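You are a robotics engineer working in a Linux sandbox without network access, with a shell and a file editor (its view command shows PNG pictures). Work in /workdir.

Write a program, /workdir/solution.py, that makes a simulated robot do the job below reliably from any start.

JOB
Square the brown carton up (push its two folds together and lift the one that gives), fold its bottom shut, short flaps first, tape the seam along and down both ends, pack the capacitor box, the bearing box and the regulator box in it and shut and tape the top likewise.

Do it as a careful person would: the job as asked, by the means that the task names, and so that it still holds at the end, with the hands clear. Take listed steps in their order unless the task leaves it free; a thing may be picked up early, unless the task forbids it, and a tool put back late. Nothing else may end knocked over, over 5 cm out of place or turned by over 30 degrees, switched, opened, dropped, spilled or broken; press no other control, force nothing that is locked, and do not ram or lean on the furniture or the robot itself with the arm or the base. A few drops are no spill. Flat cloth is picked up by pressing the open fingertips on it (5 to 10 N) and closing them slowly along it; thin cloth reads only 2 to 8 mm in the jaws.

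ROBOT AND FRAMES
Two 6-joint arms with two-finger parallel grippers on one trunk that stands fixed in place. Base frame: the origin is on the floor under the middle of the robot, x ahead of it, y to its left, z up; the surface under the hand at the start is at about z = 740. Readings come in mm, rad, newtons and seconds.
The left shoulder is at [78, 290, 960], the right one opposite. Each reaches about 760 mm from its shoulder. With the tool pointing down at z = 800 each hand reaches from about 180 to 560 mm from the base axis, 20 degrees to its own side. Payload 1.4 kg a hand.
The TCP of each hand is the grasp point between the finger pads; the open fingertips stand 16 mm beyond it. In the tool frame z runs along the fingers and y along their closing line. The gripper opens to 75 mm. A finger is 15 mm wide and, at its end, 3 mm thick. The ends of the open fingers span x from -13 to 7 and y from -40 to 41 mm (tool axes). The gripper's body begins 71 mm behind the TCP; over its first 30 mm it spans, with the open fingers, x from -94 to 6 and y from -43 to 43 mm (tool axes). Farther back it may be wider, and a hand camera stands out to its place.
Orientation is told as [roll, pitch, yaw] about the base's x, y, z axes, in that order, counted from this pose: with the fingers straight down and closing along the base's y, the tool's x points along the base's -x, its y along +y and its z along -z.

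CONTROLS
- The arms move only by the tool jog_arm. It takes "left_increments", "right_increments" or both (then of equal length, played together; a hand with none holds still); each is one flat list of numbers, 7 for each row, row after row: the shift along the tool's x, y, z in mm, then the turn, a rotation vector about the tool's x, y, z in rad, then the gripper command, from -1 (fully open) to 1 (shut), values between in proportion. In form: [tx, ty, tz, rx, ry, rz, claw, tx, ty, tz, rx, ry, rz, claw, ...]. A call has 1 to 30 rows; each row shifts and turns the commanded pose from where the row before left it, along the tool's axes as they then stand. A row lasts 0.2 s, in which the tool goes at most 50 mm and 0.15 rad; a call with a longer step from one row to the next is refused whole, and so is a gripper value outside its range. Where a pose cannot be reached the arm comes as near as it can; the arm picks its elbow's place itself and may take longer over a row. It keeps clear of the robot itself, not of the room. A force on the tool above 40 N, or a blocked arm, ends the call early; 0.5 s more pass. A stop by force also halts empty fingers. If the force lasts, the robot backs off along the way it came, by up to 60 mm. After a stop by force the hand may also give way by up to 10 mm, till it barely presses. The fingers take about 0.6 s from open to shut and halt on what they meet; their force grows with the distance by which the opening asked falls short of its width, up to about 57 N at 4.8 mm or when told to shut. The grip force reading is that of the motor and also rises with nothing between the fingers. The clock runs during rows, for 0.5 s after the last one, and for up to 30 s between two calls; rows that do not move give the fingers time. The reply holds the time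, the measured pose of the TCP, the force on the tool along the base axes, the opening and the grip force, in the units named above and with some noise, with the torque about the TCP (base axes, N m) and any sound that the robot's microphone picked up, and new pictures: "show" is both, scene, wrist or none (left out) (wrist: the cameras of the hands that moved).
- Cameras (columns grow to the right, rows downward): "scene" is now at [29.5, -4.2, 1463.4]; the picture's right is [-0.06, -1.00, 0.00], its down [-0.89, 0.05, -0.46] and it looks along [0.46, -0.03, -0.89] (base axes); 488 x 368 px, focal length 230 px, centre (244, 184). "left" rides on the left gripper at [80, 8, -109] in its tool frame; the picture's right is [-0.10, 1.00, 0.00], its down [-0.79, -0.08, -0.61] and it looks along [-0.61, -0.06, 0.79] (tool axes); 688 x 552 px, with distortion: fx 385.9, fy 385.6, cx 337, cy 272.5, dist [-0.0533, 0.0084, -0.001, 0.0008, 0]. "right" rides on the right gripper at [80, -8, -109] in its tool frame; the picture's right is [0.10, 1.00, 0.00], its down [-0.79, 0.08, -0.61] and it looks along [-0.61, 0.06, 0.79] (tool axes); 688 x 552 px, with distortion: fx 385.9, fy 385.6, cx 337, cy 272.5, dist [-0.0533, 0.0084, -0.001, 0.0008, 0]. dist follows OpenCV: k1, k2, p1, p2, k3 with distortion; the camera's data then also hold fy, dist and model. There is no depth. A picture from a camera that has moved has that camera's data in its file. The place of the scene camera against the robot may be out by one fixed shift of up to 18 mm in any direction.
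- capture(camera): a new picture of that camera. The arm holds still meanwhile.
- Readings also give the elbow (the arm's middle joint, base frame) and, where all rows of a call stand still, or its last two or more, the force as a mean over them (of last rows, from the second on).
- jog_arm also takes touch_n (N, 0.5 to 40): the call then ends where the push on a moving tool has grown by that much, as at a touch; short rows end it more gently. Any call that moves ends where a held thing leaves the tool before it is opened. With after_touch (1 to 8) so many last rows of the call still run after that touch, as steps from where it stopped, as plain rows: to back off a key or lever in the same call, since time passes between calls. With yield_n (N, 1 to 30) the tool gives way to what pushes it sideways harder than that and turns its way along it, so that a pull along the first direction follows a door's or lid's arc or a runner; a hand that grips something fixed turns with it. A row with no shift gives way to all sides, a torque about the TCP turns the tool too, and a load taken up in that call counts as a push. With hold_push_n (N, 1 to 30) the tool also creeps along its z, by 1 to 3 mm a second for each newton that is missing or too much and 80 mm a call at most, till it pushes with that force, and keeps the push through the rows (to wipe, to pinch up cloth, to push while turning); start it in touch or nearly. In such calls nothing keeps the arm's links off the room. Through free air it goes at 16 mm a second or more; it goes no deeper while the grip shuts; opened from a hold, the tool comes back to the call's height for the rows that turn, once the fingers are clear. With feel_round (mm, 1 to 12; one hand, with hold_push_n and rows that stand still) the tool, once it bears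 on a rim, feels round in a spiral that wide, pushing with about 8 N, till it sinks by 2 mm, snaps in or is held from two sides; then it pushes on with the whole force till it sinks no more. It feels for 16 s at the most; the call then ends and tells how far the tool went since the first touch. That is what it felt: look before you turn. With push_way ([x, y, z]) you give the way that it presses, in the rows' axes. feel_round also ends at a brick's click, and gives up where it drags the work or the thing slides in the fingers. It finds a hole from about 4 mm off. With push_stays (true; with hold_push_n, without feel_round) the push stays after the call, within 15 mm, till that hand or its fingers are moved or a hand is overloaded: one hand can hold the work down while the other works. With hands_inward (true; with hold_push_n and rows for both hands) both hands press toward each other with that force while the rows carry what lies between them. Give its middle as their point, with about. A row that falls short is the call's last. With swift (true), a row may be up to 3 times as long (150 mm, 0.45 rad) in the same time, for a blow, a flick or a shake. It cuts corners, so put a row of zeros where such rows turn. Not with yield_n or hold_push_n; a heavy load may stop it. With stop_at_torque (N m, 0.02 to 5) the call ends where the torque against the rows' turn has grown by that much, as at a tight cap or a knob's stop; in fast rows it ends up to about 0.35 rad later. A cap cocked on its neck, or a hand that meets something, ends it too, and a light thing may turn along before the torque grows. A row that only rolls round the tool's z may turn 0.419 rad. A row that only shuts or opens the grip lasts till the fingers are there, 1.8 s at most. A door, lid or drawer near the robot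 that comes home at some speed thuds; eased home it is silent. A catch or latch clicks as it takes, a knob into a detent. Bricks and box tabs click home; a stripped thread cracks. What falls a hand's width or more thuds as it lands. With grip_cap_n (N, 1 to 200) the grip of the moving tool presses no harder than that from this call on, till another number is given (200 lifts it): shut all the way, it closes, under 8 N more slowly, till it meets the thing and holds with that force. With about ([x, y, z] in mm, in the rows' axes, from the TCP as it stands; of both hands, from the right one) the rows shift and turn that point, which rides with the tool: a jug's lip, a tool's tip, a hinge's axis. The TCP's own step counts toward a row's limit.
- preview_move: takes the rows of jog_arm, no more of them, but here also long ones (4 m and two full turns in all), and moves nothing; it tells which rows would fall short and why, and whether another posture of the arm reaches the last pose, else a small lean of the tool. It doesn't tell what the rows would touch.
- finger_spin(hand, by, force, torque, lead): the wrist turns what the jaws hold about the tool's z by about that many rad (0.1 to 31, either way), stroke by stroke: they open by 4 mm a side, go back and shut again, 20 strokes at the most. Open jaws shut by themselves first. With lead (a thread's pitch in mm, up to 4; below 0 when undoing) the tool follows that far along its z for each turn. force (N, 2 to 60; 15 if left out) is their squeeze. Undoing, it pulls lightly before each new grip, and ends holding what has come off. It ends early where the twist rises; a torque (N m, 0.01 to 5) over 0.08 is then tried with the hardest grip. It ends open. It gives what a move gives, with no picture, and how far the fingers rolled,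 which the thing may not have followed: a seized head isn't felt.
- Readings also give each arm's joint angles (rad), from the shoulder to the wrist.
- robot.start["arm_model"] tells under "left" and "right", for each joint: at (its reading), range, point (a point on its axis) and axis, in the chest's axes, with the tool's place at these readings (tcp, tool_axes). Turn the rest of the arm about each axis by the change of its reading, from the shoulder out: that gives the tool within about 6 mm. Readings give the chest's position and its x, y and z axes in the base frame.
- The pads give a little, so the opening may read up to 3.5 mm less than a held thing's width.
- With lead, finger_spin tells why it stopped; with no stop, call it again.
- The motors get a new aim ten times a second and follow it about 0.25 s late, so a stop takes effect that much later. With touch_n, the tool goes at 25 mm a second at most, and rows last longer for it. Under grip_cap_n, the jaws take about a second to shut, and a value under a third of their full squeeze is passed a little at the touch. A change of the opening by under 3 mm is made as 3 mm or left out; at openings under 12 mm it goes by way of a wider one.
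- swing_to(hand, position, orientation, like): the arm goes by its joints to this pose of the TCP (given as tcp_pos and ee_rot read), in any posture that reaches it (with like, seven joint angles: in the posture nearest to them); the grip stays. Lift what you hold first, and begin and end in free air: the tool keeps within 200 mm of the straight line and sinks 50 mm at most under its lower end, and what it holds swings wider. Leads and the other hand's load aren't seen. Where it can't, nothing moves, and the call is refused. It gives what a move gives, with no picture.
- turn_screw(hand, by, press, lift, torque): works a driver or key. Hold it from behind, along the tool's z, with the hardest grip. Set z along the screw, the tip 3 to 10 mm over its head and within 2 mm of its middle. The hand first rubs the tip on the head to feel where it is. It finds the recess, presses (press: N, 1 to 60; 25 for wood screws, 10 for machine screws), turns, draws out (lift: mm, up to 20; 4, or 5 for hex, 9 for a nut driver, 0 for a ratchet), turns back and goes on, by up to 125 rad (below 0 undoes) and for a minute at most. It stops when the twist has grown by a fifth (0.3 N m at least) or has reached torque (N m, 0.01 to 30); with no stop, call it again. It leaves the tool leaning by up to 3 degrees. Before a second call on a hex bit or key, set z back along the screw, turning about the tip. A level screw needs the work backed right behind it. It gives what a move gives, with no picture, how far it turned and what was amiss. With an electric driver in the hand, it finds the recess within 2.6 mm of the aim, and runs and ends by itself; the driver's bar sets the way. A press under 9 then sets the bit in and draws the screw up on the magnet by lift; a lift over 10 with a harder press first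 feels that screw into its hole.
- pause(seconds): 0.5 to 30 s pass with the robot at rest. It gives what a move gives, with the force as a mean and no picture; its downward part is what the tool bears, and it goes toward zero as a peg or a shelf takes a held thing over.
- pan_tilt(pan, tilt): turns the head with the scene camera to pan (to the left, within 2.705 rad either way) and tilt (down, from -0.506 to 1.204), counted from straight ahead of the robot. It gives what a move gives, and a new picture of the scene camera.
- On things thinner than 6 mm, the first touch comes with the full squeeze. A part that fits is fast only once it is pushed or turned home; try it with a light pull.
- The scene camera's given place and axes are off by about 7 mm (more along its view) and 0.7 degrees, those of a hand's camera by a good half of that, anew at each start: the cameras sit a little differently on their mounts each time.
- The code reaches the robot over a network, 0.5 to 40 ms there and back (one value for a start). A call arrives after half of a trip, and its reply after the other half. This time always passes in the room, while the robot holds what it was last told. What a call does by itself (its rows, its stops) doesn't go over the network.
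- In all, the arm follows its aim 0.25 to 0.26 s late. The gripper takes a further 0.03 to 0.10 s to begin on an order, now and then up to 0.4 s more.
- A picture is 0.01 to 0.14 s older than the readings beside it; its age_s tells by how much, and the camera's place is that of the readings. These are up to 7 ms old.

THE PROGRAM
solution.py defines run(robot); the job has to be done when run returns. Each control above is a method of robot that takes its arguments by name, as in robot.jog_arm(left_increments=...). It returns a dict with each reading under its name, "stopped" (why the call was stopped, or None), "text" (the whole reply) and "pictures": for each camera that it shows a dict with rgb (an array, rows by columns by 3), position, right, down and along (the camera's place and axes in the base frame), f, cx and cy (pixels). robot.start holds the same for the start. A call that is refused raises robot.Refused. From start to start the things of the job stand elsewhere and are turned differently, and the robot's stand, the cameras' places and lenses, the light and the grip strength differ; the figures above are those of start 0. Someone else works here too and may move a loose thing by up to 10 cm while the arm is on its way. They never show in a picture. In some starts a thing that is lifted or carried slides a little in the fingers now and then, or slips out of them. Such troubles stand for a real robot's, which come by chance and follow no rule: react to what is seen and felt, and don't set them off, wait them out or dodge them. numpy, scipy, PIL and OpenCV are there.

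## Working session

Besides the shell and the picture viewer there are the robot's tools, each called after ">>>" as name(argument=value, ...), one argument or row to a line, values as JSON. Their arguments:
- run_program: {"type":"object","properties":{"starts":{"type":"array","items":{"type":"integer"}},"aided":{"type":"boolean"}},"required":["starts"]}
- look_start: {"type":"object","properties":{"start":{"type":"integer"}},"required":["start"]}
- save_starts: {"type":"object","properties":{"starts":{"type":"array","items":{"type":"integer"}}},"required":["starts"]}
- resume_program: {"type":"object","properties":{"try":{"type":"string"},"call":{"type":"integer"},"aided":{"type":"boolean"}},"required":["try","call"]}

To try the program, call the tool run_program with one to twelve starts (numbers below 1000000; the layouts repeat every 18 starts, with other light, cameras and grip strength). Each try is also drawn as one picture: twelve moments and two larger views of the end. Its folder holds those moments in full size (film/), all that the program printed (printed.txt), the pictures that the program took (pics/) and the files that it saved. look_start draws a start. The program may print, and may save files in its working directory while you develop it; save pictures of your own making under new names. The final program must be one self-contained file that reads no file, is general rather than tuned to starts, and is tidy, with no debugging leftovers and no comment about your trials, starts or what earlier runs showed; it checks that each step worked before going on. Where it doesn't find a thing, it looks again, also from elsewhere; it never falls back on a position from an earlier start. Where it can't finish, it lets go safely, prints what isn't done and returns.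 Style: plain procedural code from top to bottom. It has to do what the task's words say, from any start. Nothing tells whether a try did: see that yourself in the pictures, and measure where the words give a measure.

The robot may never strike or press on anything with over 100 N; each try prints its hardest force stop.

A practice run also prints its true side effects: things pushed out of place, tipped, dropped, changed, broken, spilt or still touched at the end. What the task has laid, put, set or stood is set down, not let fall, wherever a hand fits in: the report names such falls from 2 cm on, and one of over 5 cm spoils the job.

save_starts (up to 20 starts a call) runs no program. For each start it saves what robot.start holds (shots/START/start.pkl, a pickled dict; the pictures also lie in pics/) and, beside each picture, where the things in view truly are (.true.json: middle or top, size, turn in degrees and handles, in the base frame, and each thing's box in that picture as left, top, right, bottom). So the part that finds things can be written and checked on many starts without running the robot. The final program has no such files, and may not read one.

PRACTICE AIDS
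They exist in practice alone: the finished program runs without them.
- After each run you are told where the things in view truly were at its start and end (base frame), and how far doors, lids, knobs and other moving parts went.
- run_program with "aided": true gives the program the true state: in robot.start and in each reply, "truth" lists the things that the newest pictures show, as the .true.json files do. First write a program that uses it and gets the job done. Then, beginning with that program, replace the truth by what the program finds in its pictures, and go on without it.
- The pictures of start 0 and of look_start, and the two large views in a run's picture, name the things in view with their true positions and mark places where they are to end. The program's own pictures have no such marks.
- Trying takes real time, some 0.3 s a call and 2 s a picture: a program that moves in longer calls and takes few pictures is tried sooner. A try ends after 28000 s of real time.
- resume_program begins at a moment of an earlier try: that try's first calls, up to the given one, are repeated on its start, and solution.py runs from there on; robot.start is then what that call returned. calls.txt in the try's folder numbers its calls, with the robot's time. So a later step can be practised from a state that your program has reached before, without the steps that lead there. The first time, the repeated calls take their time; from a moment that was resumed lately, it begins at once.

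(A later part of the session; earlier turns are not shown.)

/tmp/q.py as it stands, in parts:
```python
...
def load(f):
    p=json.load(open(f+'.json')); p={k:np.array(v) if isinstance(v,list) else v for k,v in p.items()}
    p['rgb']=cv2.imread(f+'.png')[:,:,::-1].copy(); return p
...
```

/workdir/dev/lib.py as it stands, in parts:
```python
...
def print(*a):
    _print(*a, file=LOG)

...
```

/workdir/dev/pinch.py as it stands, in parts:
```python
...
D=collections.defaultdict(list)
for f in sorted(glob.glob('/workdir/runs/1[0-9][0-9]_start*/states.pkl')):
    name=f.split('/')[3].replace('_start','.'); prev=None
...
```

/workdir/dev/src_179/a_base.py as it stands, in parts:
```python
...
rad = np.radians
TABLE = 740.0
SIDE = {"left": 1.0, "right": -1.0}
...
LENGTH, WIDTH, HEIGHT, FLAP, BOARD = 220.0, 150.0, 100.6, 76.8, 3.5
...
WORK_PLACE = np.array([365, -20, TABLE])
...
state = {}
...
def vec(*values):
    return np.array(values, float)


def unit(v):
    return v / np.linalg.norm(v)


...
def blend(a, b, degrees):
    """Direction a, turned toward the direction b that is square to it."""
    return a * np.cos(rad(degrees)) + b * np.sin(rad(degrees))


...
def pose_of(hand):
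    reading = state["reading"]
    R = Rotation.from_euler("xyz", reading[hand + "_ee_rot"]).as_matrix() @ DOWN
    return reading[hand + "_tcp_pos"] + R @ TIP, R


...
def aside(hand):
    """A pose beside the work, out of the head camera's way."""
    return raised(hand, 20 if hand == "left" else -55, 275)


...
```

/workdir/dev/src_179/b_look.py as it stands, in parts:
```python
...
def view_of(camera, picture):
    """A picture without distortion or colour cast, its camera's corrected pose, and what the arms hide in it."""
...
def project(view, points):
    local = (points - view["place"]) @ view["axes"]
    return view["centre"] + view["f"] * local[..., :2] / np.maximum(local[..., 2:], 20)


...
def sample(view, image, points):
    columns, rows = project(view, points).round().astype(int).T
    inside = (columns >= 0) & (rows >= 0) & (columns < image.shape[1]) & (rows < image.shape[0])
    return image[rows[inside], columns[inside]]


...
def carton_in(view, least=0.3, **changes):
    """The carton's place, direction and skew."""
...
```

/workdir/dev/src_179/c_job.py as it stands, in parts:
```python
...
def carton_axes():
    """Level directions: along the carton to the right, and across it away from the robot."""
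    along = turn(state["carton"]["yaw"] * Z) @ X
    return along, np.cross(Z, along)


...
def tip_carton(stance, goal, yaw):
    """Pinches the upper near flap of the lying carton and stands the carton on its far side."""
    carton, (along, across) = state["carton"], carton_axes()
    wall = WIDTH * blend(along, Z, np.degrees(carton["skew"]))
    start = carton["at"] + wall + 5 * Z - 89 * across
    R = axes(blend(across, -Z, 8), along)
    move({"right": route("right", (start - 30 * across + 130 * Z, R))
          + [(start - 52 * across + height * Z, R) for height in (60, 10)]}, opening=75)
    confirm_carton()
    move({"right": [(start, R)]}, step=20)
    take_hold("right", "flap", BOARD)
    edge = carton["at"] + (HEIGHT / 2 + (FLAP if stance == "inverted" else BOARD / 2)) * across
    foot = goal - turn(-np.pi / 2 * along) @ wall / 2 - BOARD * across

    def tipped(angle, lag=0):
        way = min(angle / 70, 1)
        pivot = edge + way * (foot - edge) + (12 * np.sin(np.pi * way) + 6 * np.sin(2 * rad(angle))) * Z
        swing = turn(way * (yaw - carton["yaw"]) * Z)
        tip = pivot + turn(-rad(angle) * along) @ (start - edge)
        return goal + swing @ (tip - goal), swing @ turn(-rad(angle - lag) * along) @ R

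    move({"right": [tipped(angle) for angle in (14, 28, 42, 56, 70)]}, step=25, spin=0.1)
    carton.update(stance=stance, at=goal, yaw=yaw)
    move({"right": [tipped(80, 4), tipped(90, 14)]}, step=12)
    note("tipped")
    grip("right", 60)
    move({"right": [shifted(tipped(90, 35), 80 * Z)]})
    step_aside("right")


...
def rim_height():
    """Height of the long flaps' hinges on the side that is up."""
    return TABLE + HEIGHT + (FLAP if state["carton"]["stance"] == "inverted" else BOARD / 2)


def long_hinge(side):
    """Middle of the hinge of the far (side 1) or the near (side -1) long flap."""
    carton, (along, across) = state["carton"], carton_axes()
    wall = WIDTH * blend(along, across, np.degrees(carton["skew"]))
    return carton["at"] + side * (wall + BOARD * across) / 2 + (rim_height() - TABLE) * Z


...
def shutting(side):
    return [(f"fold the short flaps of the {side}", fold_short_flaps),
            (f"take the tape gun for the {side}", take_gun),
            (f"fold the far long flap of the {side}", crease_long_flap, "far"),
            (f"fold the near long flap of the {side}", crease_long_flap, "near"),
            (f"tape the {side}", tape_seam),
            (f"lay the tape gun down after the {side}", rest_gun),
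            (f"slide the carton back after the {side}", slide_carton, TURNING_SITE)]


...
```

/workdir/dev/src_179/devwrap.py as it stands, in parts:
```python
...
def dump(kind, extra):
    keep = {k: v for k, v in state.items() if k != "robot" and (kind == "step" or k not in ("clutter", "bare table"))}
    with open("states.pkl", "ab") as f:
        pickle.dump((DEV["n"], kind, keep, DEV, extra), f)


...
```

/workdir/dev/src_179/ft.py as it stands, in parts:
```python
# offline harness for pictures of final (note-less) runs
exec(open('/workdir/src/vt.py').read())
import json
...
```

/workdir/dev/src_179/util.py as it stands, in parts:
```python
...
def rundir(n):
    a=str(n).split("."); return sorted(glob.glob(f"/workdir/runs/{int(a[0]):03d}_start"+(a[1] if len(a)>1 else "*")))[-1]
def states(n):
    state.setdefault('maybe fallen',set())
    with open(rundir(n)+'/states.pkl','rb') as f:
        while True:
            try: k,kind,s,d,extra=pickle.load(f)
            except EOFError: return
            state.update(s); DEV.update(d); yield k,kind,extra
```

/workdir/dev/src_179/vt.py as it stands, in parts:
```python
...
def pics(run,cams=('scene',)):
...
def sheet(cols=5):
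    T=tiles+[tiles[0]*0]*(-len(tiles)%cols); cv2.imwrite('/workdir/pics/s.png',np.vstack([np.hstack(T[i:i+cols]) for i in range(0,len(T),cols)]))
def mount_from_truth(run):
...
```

```bash
cd /workdir; sed -n '15,39p;58,63p' src/b_look.py; cat > dev/flapdata.py <<'EOF'
exec(open('/workdir/src/vt.py').read())
from multiprocessing import Pool
def one(name):
    out=[]; last=None
    try:
      for k,c,p in pics(name):
        T=DEV.get('truth') or {}
        if not DEV['step'].startswith('fold the short') or not T: continue
        if max(np.linalg.norm(pose_of(h)[0]-aside(h)[0]) for h in SIDE)>60: continue
        end='bottom' if 'bottom' in DEV['step'] else 'top'
        key=(end,tuple(state['carton']['flaps'].values()))
        if key==last: continue
        last=key
        v=dict(view_of(c,p),clutter=state['clutter']); seen=carton_in(v)
        if not seen: continue
        tr={}
        for s in ('left','right'):
            t=T.get(f'{s} {end} flap'); tr[s]=t['now'] if t else np.nan
        out.append(dict(name=name,k=k,carton=dict(state['carton'],**seen,flaps=dict(state['carton']['flaps'])),truth=tr,view={a:v[a] for a in ('place','axes','centre','f','hsv')}))
    except Exception as ex: print(name,repr(ex))
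    return out
names=[f.split('/')[3].replace('_start','.') for f in sorted(glob.glob('/workdir/runs/1[0-9][0-9]_start*/states.pkl'))]
with Pool(os.cpu_count()) as P: D=sum(P.map(one,names,1),[])
pickle.dump(D,open('/tmp/flaps.pkl','wb'))
print(len(D),len({d['name'].split('.')[1] for d in D}))
for s in ('left','right'):
    a=np.array([d['truth'][s] for d in D]); print(s,np.isnan(a).sum(),np.histogram(a[~np.isnan(a)],[-10,5,30,45,55,65,70,75,80,85,90,95,100,130])[0])
EOF
nproc; time OMP_NUM_THREADS=1 python3 dev/flapdata.py
```

```text
def view_of(camera, picture):
    """A picture without distortion or colour cast, its camera's corrected pose, and what the arms hide in it."""
    zoom = 2 if camera == "scene" else 1
    K = vec((picture["f"], 0, picture["cx"]), (0, picture.get("fy", picture["f"]), picture["cy"]), Z)
    rgb = cv2.undistort(picture["rgb"], K, vec(*picture.get("dist", [0] * 5)))
    rgb = cv2.GaussianBlur(cv2.resize(rgb.astype(np.float32), None, fx=zoom, fy=zoom), (0, 0), 0.8)
    shift, twist = state["mounts"].get(camera, np.zeros((2, 3)))
    R = np.column_stack([picture["right"], picture["down"], picture["along"]])
    view = {"place": picture["position"] + R @ shift, "axes": R @ turn(twist), "f": zoom * K[0, 0],
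            "centre": zoom * (K[:2, 2] + 0.5) - 0.5, "hidden": np.zeros(rgb.shape[:2], np.uint8),
            "glare": rgb.max(2) > 240, "clutter": False, "evidence": {}}
    for hand in SIDE:
        spheres = arm_spheres(hand, solve_arm(hand, pose_of(hand))[0], gap_of(hand))
        depths = (spheres[:, :3] - view["place"]) @ view["axes"][:, 2]
        for spot, radius, depth in zip(project(view, spheres[:, :3]), spheres[:, 3] + 4 * zoom, depths):
            if depth > radius + 45:
                cv2.circle(view["hidden"], spot.astype(int), int(view["f"] * radius / depth), 1, -1)
    cv2.fillConvexPoly(view["hidden"], project(view, SHOULDER_PLATE).astype(np.int32), int(camera == "scene"))
    if camera not in state["white"]:
        state["white"][camera] = table_colour(view, rgb)
    view["rgb"] = rgb / state["white"][camera]
    view["hsv"] = cv2.cvtColor(view["rgb"], cv2.COLOR_RGB2HSV)
    return view


def sample(view, image, points):
    columns, rows = project(view, points).round().astype(int).T
    inside = (columns >= 0) & (rows >= 0) & (columns < image.shape[1]) & (rows < image.shape[0])
    return image[rows[inside], columns[inside]]


2
101.82 KeyError('clutter')
101.84 KeyError('clutter')
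101.86 KeyError('clutter')
101.88 KeyError('clutter')
101.90 KeyError('clutter')
107.101 KeyError('clutter')
107.92 KeyError('clutter')
107.94 KeyError('clutter')
107.96 KeyError('clutter')
107.98 KeyError('clutter')
  v carton 75 [ 6.  1.  4. -1.]
  v carton 862 [16. -5.  4. -5.]
  v carton 893 [14. -3.  3. -4.]
  v carton 76 [ 2.  1.  4. -4.]
  v carton 103 [ 5. -2.  6. -5.]
  v carton 136 [ 6. -2.  7. -6.]
  v carton 165 [ 4. -1.  4. -4.]
  v carton 98 [ 8. -4.  4. -3.]
  v carton 105 [ 3.  0.  4. -3.]
  v carton 86 [10. -8.  3. -5.]
  v carton 118 [ 8. -5.  4. -4.]Process ForkPoolWorker-1:
bash: 24586 Killed                     OMP_NUM_THREADS=1 python3 dev/flapdata.py

real	1m15.320s
user	0m4.999s
sys	0m3.834s
Traceback (most recent call last):
BrokenPipeError: [Errno 32] Broken pipe

During handling of the above exception, another exception occurred:

Traceback (most recent call last):
BrokenPipeError: [Errno 32] Broken pipe
```

```bash
cd /workdir; pkill -f dev/flapdata.py; python3 - <<'EOF'
s=open('dev/flapdata.py').read()
s=s.replace("view={a:v[a] for a in ('place','axes','centre','f','hsv')}","view=crop(v,seen)").replace("state['clutter']","state.get('clutter',False)")
s=s.replace("def one(name):","""def crop(v,seen):
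    o=(project(v,seen['at']+150*Z)-130).astype(int).clip(0)
    return dict(place=v['place'],axes=v['axes'],f=v['f'],centre=v['centre']-o,hsv=v['hsv'][o[1]:o[1]+260,o[0]:o[0]+260].astype(np.float16))
def one(name):""")
open('dev/flapdata.py','w').write(s)
EOF
time OMP_NUM_THREADS=1 python3 dev/flapdata.py 2>&1 | grep -v "v carton" | tail
```

```text
551 69
left 0 [354   0   0   0   0   0   0   0   3  33  58  88  15]
right 342 [151  13   0   0   0   0   0   0   8   7   3  21   6]
real	1m26.050s
user	2m37.072s
sys	0m7.829s
```

```bash
cd /workdir; cat > dev/flapfit.py <<'EOF'
exec(open('/workdir/src/vt.py').read())
import json
D=pickle.load(open('/tmp/flaps.pkl','rb'))
for d in D: d['view']['hsv']=d['view']['hsv'].astype(np.float32)
def own(run,n,stance,floor,flaps):
    for k,kind,extra in states('176.304'): pass
    state['mounts']={}; state['white']={}; state['clutter']=False; DEV['truth']={}
    p=json.load(open(f'{rundir(run)}/pics/{n:03d}_scene.json')); p['rgb']=cv2.imread(f'{rundir(run)}/pics/{n:03d}_scene.png')[:,:,::-1].copy()
    state['carton'].update(stance=stance,floor=floor,at=WORK_PLACE,skew=rad(87),flaps=dict(near=0,far=0,left=flaps[0],right=flaps[1]))
    v=view_of('scene',p); return dict(name=run,k=n,view=v,carton=dict(state['carton'],**carton_in(v)),truth=dict(left=53,right=90))
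D+= [own('179.322',n,'inverted',False,(88,88)) for n in (200,220)]
exec(open('/workdir/dev/flapest.py').read())
R=[]
for d in D:
    state['carton']=d['carton']
    for s in ('left','right'):
        if d['carton']['flaps'][s]>60: R.append((d,s,d['truth'][s],d['carton']['flaps'][s],*short_flap_in(d['view'],s)))
for s in ('left','right'):
  for st in ('inverted','upright'):
    A=np.array([r[2:5] for r in R if r[1]==s and r[0]['carton']['stance']==st]); ok=~np.isnan(A[:,0])
    print(s,st,len(A),'err',np.percentile(A[ok,2]-A[ok,0],[0,2,10,50,90,98,100]).round() if ok.any() else '', 'est where believed>=83',np.percentile(A[A[:,1]>=83,2],[0,2,5,10,50,100]).round(),'believed<83',np.percentile(A[A[:,1]<83,2],[0,10,50,90,100]).round() if (A[:,1]<83).any() else '')
print([r[1:5] for r in R[-4:]])
bad=sorted([r for r in R if r[3]>=83],key=lambda r:r[4])[:12]
T=[]
for d,s,t,b,e,poly in bad:
    v=d['view']; im=(cv2.cvtColor(v['hsv'],cv2.COLOR_HSV2BGR)*170).clip(0,255).astype(np.uint8); state['carton']=d['carton']
    c=project(v,d['carton']['at']+(rim_height()-TABLE)*Z); h=v['f']*150/650; z=190/h
    im=cv2.warpAffine(im,np.array([[z,0,190-z*c[0]],[0,z,150-z*c[1]]]),(380,300),flags=cv2.INTER_CUBIC)
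    for q in (project(v,poly)-c)*z+(190,150): cv2.circle(im,q.astype(int),2,(0,0,255),-1)
    cv2.putText(im,f"{d['name']} {s} true {t:.0f} bel {b:.0f} est {e:.0f}",(3,14),0,.5,(0,255,255),1); T.append(im)
cv2.imwrite('/workdir/pics/s.png',np.vstack([np.hstack(T[i:i+4]) for i in (0,4,8)]))
EOF
cat > dev/flapest.py <<'EOF'
def short_flap_in(view, name):
    carton, (along, across) = state["carton"], carton_axes()
    shade = np.log(view["hsv"][..., 2] + 0.05)
    slope = np.dstack(np.gradient(shade)[::-1])

    def contrast(a, b):
        p, q = project(view, vec(a, b))
        return abs(np.mean(np.clip(sample(view, slope, np.linspace(a, b, 30)) @ unit((q - p)[::-1] * (1, -1)), -0.06, 0.06)))

    def corners(angle, dx, dy):
        near, far = (long_hinge(side) - side * 2 * across + (dx - SIDE[name] * LENGTH / 2) * along + dy * across for side in (-1, 1))
        reach = FLAP * blend(Z, SIDE[name] * along, angle)
        return vec(far + 0.25 * reach, far + reach, 0.3 * far + 0.7 * near + reach)

    def merit(numbers):
        a, b, c = corners(*numbers)
        return contrast(a, b) + contrast(b, c)
    best = max(itertools.product(range(30, 116, 5), (-2, 0, 2), (-2, 0, 2)), key=merit)
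    return best[0], corners(*best)
EOF
grep -n "^SIDE" src/a_base.py; time python3 dev/flapfit.py 2>&1 | grep -v "v carton"
```

```text
18:SIDE = {"left": 1.0, "right": -1.0}
left inverted 124 err [-3.  3.  5. 10. 15. 19. 21.] est where believed>=83 [ 50.  90.  95.  95. 105. 115.] believed<83 
left upright 75 err [-3. -2. -1.  4.  6. 10. 10.] est where believed>=83 [ 85.  85.  85.  90.  95. 105.] believed<83 [85. 85. 85. 85. 85.]
right inverted 217 err [-3. -3. -0.  2.  5. 27. 29.] est where believed>=83 [ 85.  85.  90.  90.  95. 115.] believed<83 [ 30.  80.  90. 100. 110.]
right upright 148 err  est where believed>=83 [ 85.  90.  96. 100. 105. 110.] believed<83 [105. 105. 105. 105. 105.]
[('left', 53, 88, 50), ('right', 90, 88, 90), ('left', 53, 88, 50), ('right', 90, 88, 90)]
real	0m18.211s
user	0m18.029s
sys	0m0.297s
```

View /workdir/pics/s.png

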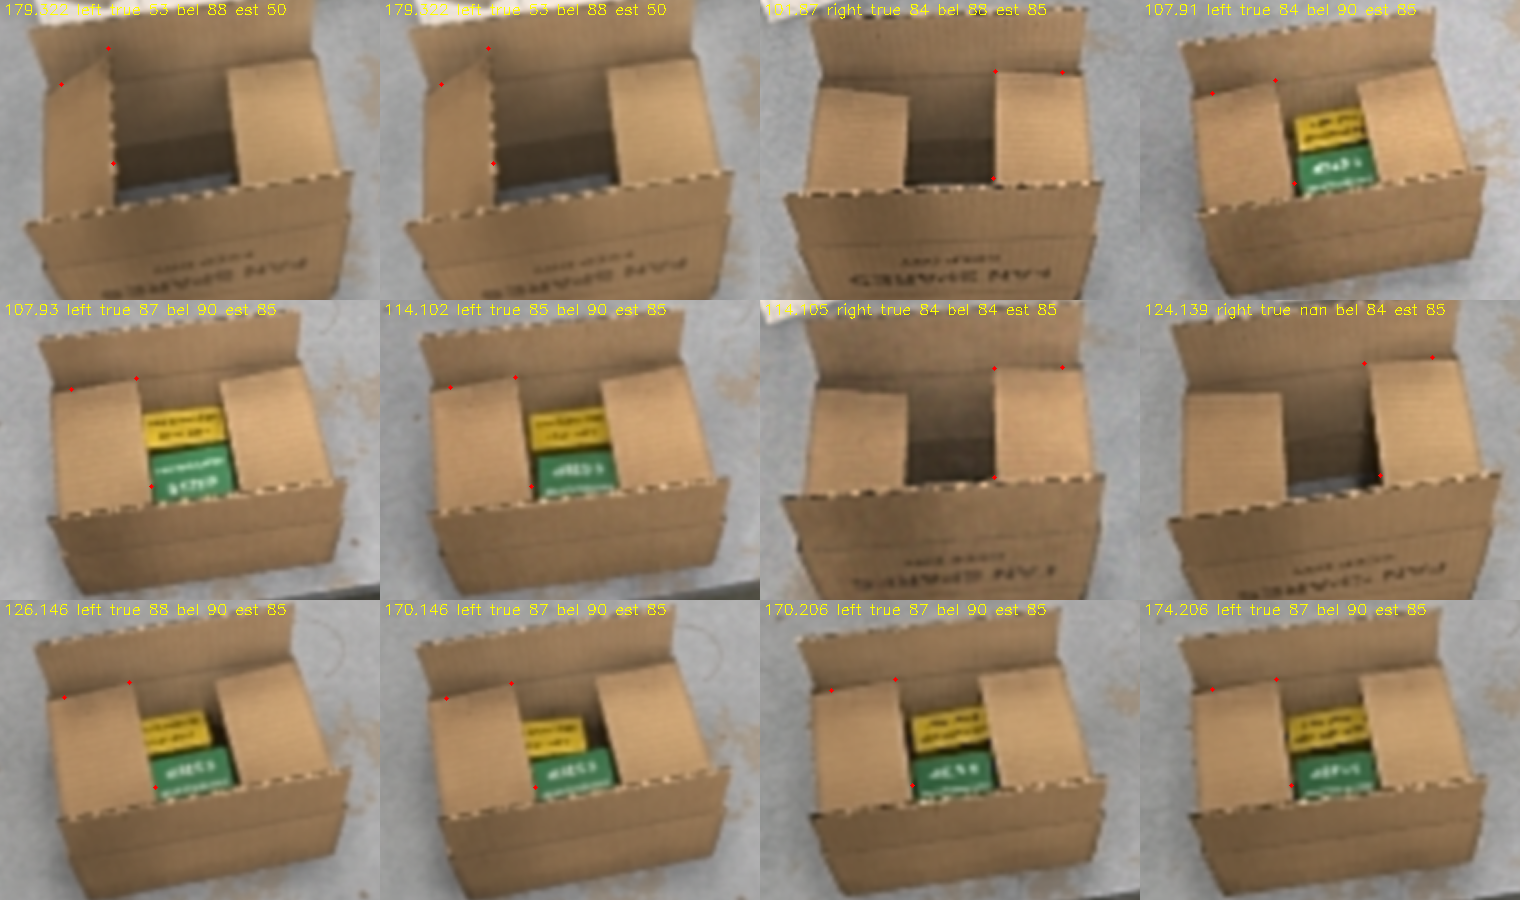

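```bash
cd /workdir; cat > dev/flapest.py <<'EOF'
def contrast(view, start, end):
    """How steadily the brightness steps across a line."""
    line, (a, b) = np.linspace(start, end, 30), project(view, vec(start, end))
    aside = 2 * view["axes"][:, :2] @ unit((b - a)[::-1] * (1, -1))
    one, other = (np.log(sample(view, view["hsv"], line + side * aside)[:, 2] + 0.05) for side in (1, -1))
    return abs(sum(np.clip(light - dark, -0.15, 0.15) for light, dark in zip(one, other)))


def short_flap_angle(view, name):
    """How far a short flap is folded, told by its far edge and its free edge."""
    along, across = carton_axes()

    def merit(angle, *shift):
        foot = long_hinge(1) + (shift[0] - SIDE[name] * LENGTH / 2) * along + shift[1] * across - BOARD * Z
        corner = foot + FLAP * blend(Z, SIDE[name] * along, angle)
        return contrast(view, (3 * foot + corner) / 4, corner) + contrast(view, corner, corner - 100 * across)

    return max(itertools.product(range(20, 116, 5), (-2, 0, 2), (-5, -3, -1)), key=lambda numbers: merit(*numbers))[0]


def short_flap_in(view,name):
    a=short_flap_angle(view,name); along,across=carton_axes()
    foot = long_hinge(1) + (- SIDE[name] * LENGTH / 2) * along -3 * across - BOARD * Z
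    return a, vec(foot,foot + FLAP * blend(Z, SIDE[name] * along, a))
EOF
cat >> dev/flapfit.py <<'EOF'
U=[]
for d in D[::3]:
    state['carton']=d['carton']
    if d['carton']['flaps']['left']==0 and d['carton']['flaps']['right']>60: U.append(short_flap_angle(d['view'],'left'))
print('unfolded',np.unique(U,return_counts=True))
EOF
python3 dev/flapfit.py 2>&1 | grep -v "v carton"
```

```text
left inverted 124 err [-22. -11.   2.  10.  17.  21.  22.] est where believed>=83 [ 50.  70.  85.  92. 105. 115.] believed<83 
left upright 75 err [-10.  -9.  -6.  -1.   4.   5.   5.] est where believed>=83 [ 85.  85.  85.  85.  90. 100.] believed<83 [80. 80. 80. 80. 80.]
right inverted 217 err [-7. -5. -4. -1.  3. 22. 24.] est where believed>=83 [ 20.  85.  85.  88.  95. 110.] believed<83 [ 20.  80.  85. 100. 100.]
right upright 148 err  est where believed>=83 [ 70.  80.  85.  85. 105. 115.] believed<83 [100. 102. 110. 110. 110.]
[('left', 53, 88, 50), ('right', 90, 88, 90), ('left', 53, 88, 50), ('right', 90, 88, 90)]
unfolded (array([ 20,  25,  30,  35,  75,  85,  90,  95, 100, 115]), array([ 9,  5,  5,  1,  1, 11,  8,  1,  2,  1]))
```

```bash
cd /workdir; cat dev/flapest.py; echo ------; cat dev/flapfit.py; wc -l src/*.py
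```

```text
def contrast(view, start, end):
    """How steadily the brightness steps across a line."""
    line, (a, b) = np.linspace(start, end, 30), project(view, vec(start, end))
    aside = 2 * view["axes"][:, :2] @ unit((b - a)[::-1] * (1, -1))
    one, other = (np.log(sample(view, view["hsv"], line + side * aside)[:, 2] + 0.05) for side in (1, -1))
    return abs(sum(np.clip(light - dark, -0.15, 0.15) for light, dark in zip(one, other)))


def short_flap_angle(view, name):
    """How far a short flap is folded, told by its far edge and its free edge."""
    along, across = carton_axes()

    def merit(angle, *shift):
        foot = long_hinge(1) + (shift[0] - SIDE[name] * LENGTH / 2) * along + shift[1] * across - BOARD * Z
        corner = foot + FLAP * blend(Z, SIDE[name] * along, angle)
        return contrast(view, (3 * foot + corner) / 4, corner) + contrast(view, corner, corner - 100 * across)

    return max(itertools.product(range(20, 116, 5), (-2, 0, 2), (-5, -3, -1)), key=lambda numbers: merit(*numbers))[0]


def short_flap_in(view,name):
    a=short_flap_angle(view,name); along,across=carton_axes()
    foot = long_hinge(1) + (- SIDE[name] * LENGTH / 2) * along -3 * across - BOARD * Z
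    return a, vec(foot,foot + FLAP * blend(Z, SIDE[name] * along, a))
------
exec(open('/workdir/src/vt.py').read())
import json
D=pickle.load(open('/tmp/flaps.pkl','rb'))
for d in D: d['view']['hsv']=d['view']['hsv'].astype(np.float32)
def own(run,n,stance,floor,flaps):
    for k,kind,extra in states('176.304'): pass
    state['mounts']={}; state['white']={}; state['clutter']=False; DEV['truth']={}
    p=json.load(open(f'{rundir(run)}/pics/{n:03d}_scene.json')); p['rgb']=cv2.imread(f'{rundir(run)}/pics/{n:03d}_scene.png')[:,:,::-1].copy()
    state['carton'].update(stance=stance,floor=floor,at=WORK_PLACE,skew=rad(87),flaps=dict(near=0,far=0,left=flaps[0],right=flaps[1]))
    v=view_of('scene',p); return dict(name=run,k=n,view=v,carton=dict(state['carton'],**carton_in(v)),truth=dict(left=53,right=90))
D+= [own('179.322',n,'inverted',False,(88,88)) for n in (200,220)]
exec(open('/workdir/dev/flapest.py').read())
R=[]
for d in D:
    state['carton']=d['carton']
    for s in ('left','right'):
        if d['carton']['flaps'][s]>60: R.append((d,s,d['truth'][s],d['carton']['flaps'][s],*short_flap_in(d['view'],s)))
for s in ('left','right'):
  for st in ('inverted','upright'):
    A=np.array([r[2:5] for r in R if r[1]==s and r[0]['carton']['stance']==st]); ok=~np.isnan(A[:,0])
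    print(s,st,len(A),'err',np.percentile(A[ok,2]-A[ok,0],[0,2,10,50,90,98,100]).round() if ok.any() else '', 'est where believed>=83',np.percentile(A[A[:,1]>=83,2],[0,2,5,10,50,100]).round(),'believed<83',np.percentile(A[A[:,1]<83,2],[0,10,50,90,100]).round() if (A[:,1]<83).any() else '')
print([r[1:5] for r in R[-4:]])
bad=sorted([r for r in R if r[3]>=83],key=lambda r:r[4])[:12]
T=[]
for d,s,t,b,e,poly in bad:
    v=d['view']; im=(cv2.cvtColor(v['hsv'],cv2.COLOR_HSV2BGR)*170).clip(0,255).astype(np.uint8); state['carton']=d['carton']
    c=project(v,d['carton']['at']+(rim_height()-TABLE)*Z); h=v['f']*150/650; z=190/h
    im=cv2.warpAffine(im,np.array([[z,0,190-z*c[0]],[0,z,150-z*c[1]]]),(380,300),flags=cv2.INTER_CUBIC)
    for q in (project(v,poly)-c)*z+(190,150): cv2.circle(im,q.astype(int),2,(0,0,255),-1)
    cv2.putText(im,f"{d['name']} {s} true {t:.0f} bel {b:.0f} est {e:.0f}",(3,14),0,.5,(0,255,255),1); T.append(im)
cv2.imwrite('/workdir/pics/s.png',np.vstack([np.hstack(T[i:i+4]) for i in (0,4,8)]))
U=[]
for d in D[::3]:
    state['carton']=d['carton']
    if d['carton']['flaps']['left']==0 and d['carton']['flaps']['right']>60: U.append(short_flap_angle(d['view'],'left'))
print('unfolded',np.unique(U,return_counts=True))
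   331 src/a_base.py
   444 src/b_look.py
  1080 src/c_job.py
    24 src/d_run.py
   196 src/devwrap.py
    84 src/dry.py
    13 src/ft.py
    11 src/util.py
    39 src/vt.py
  2222 total
```

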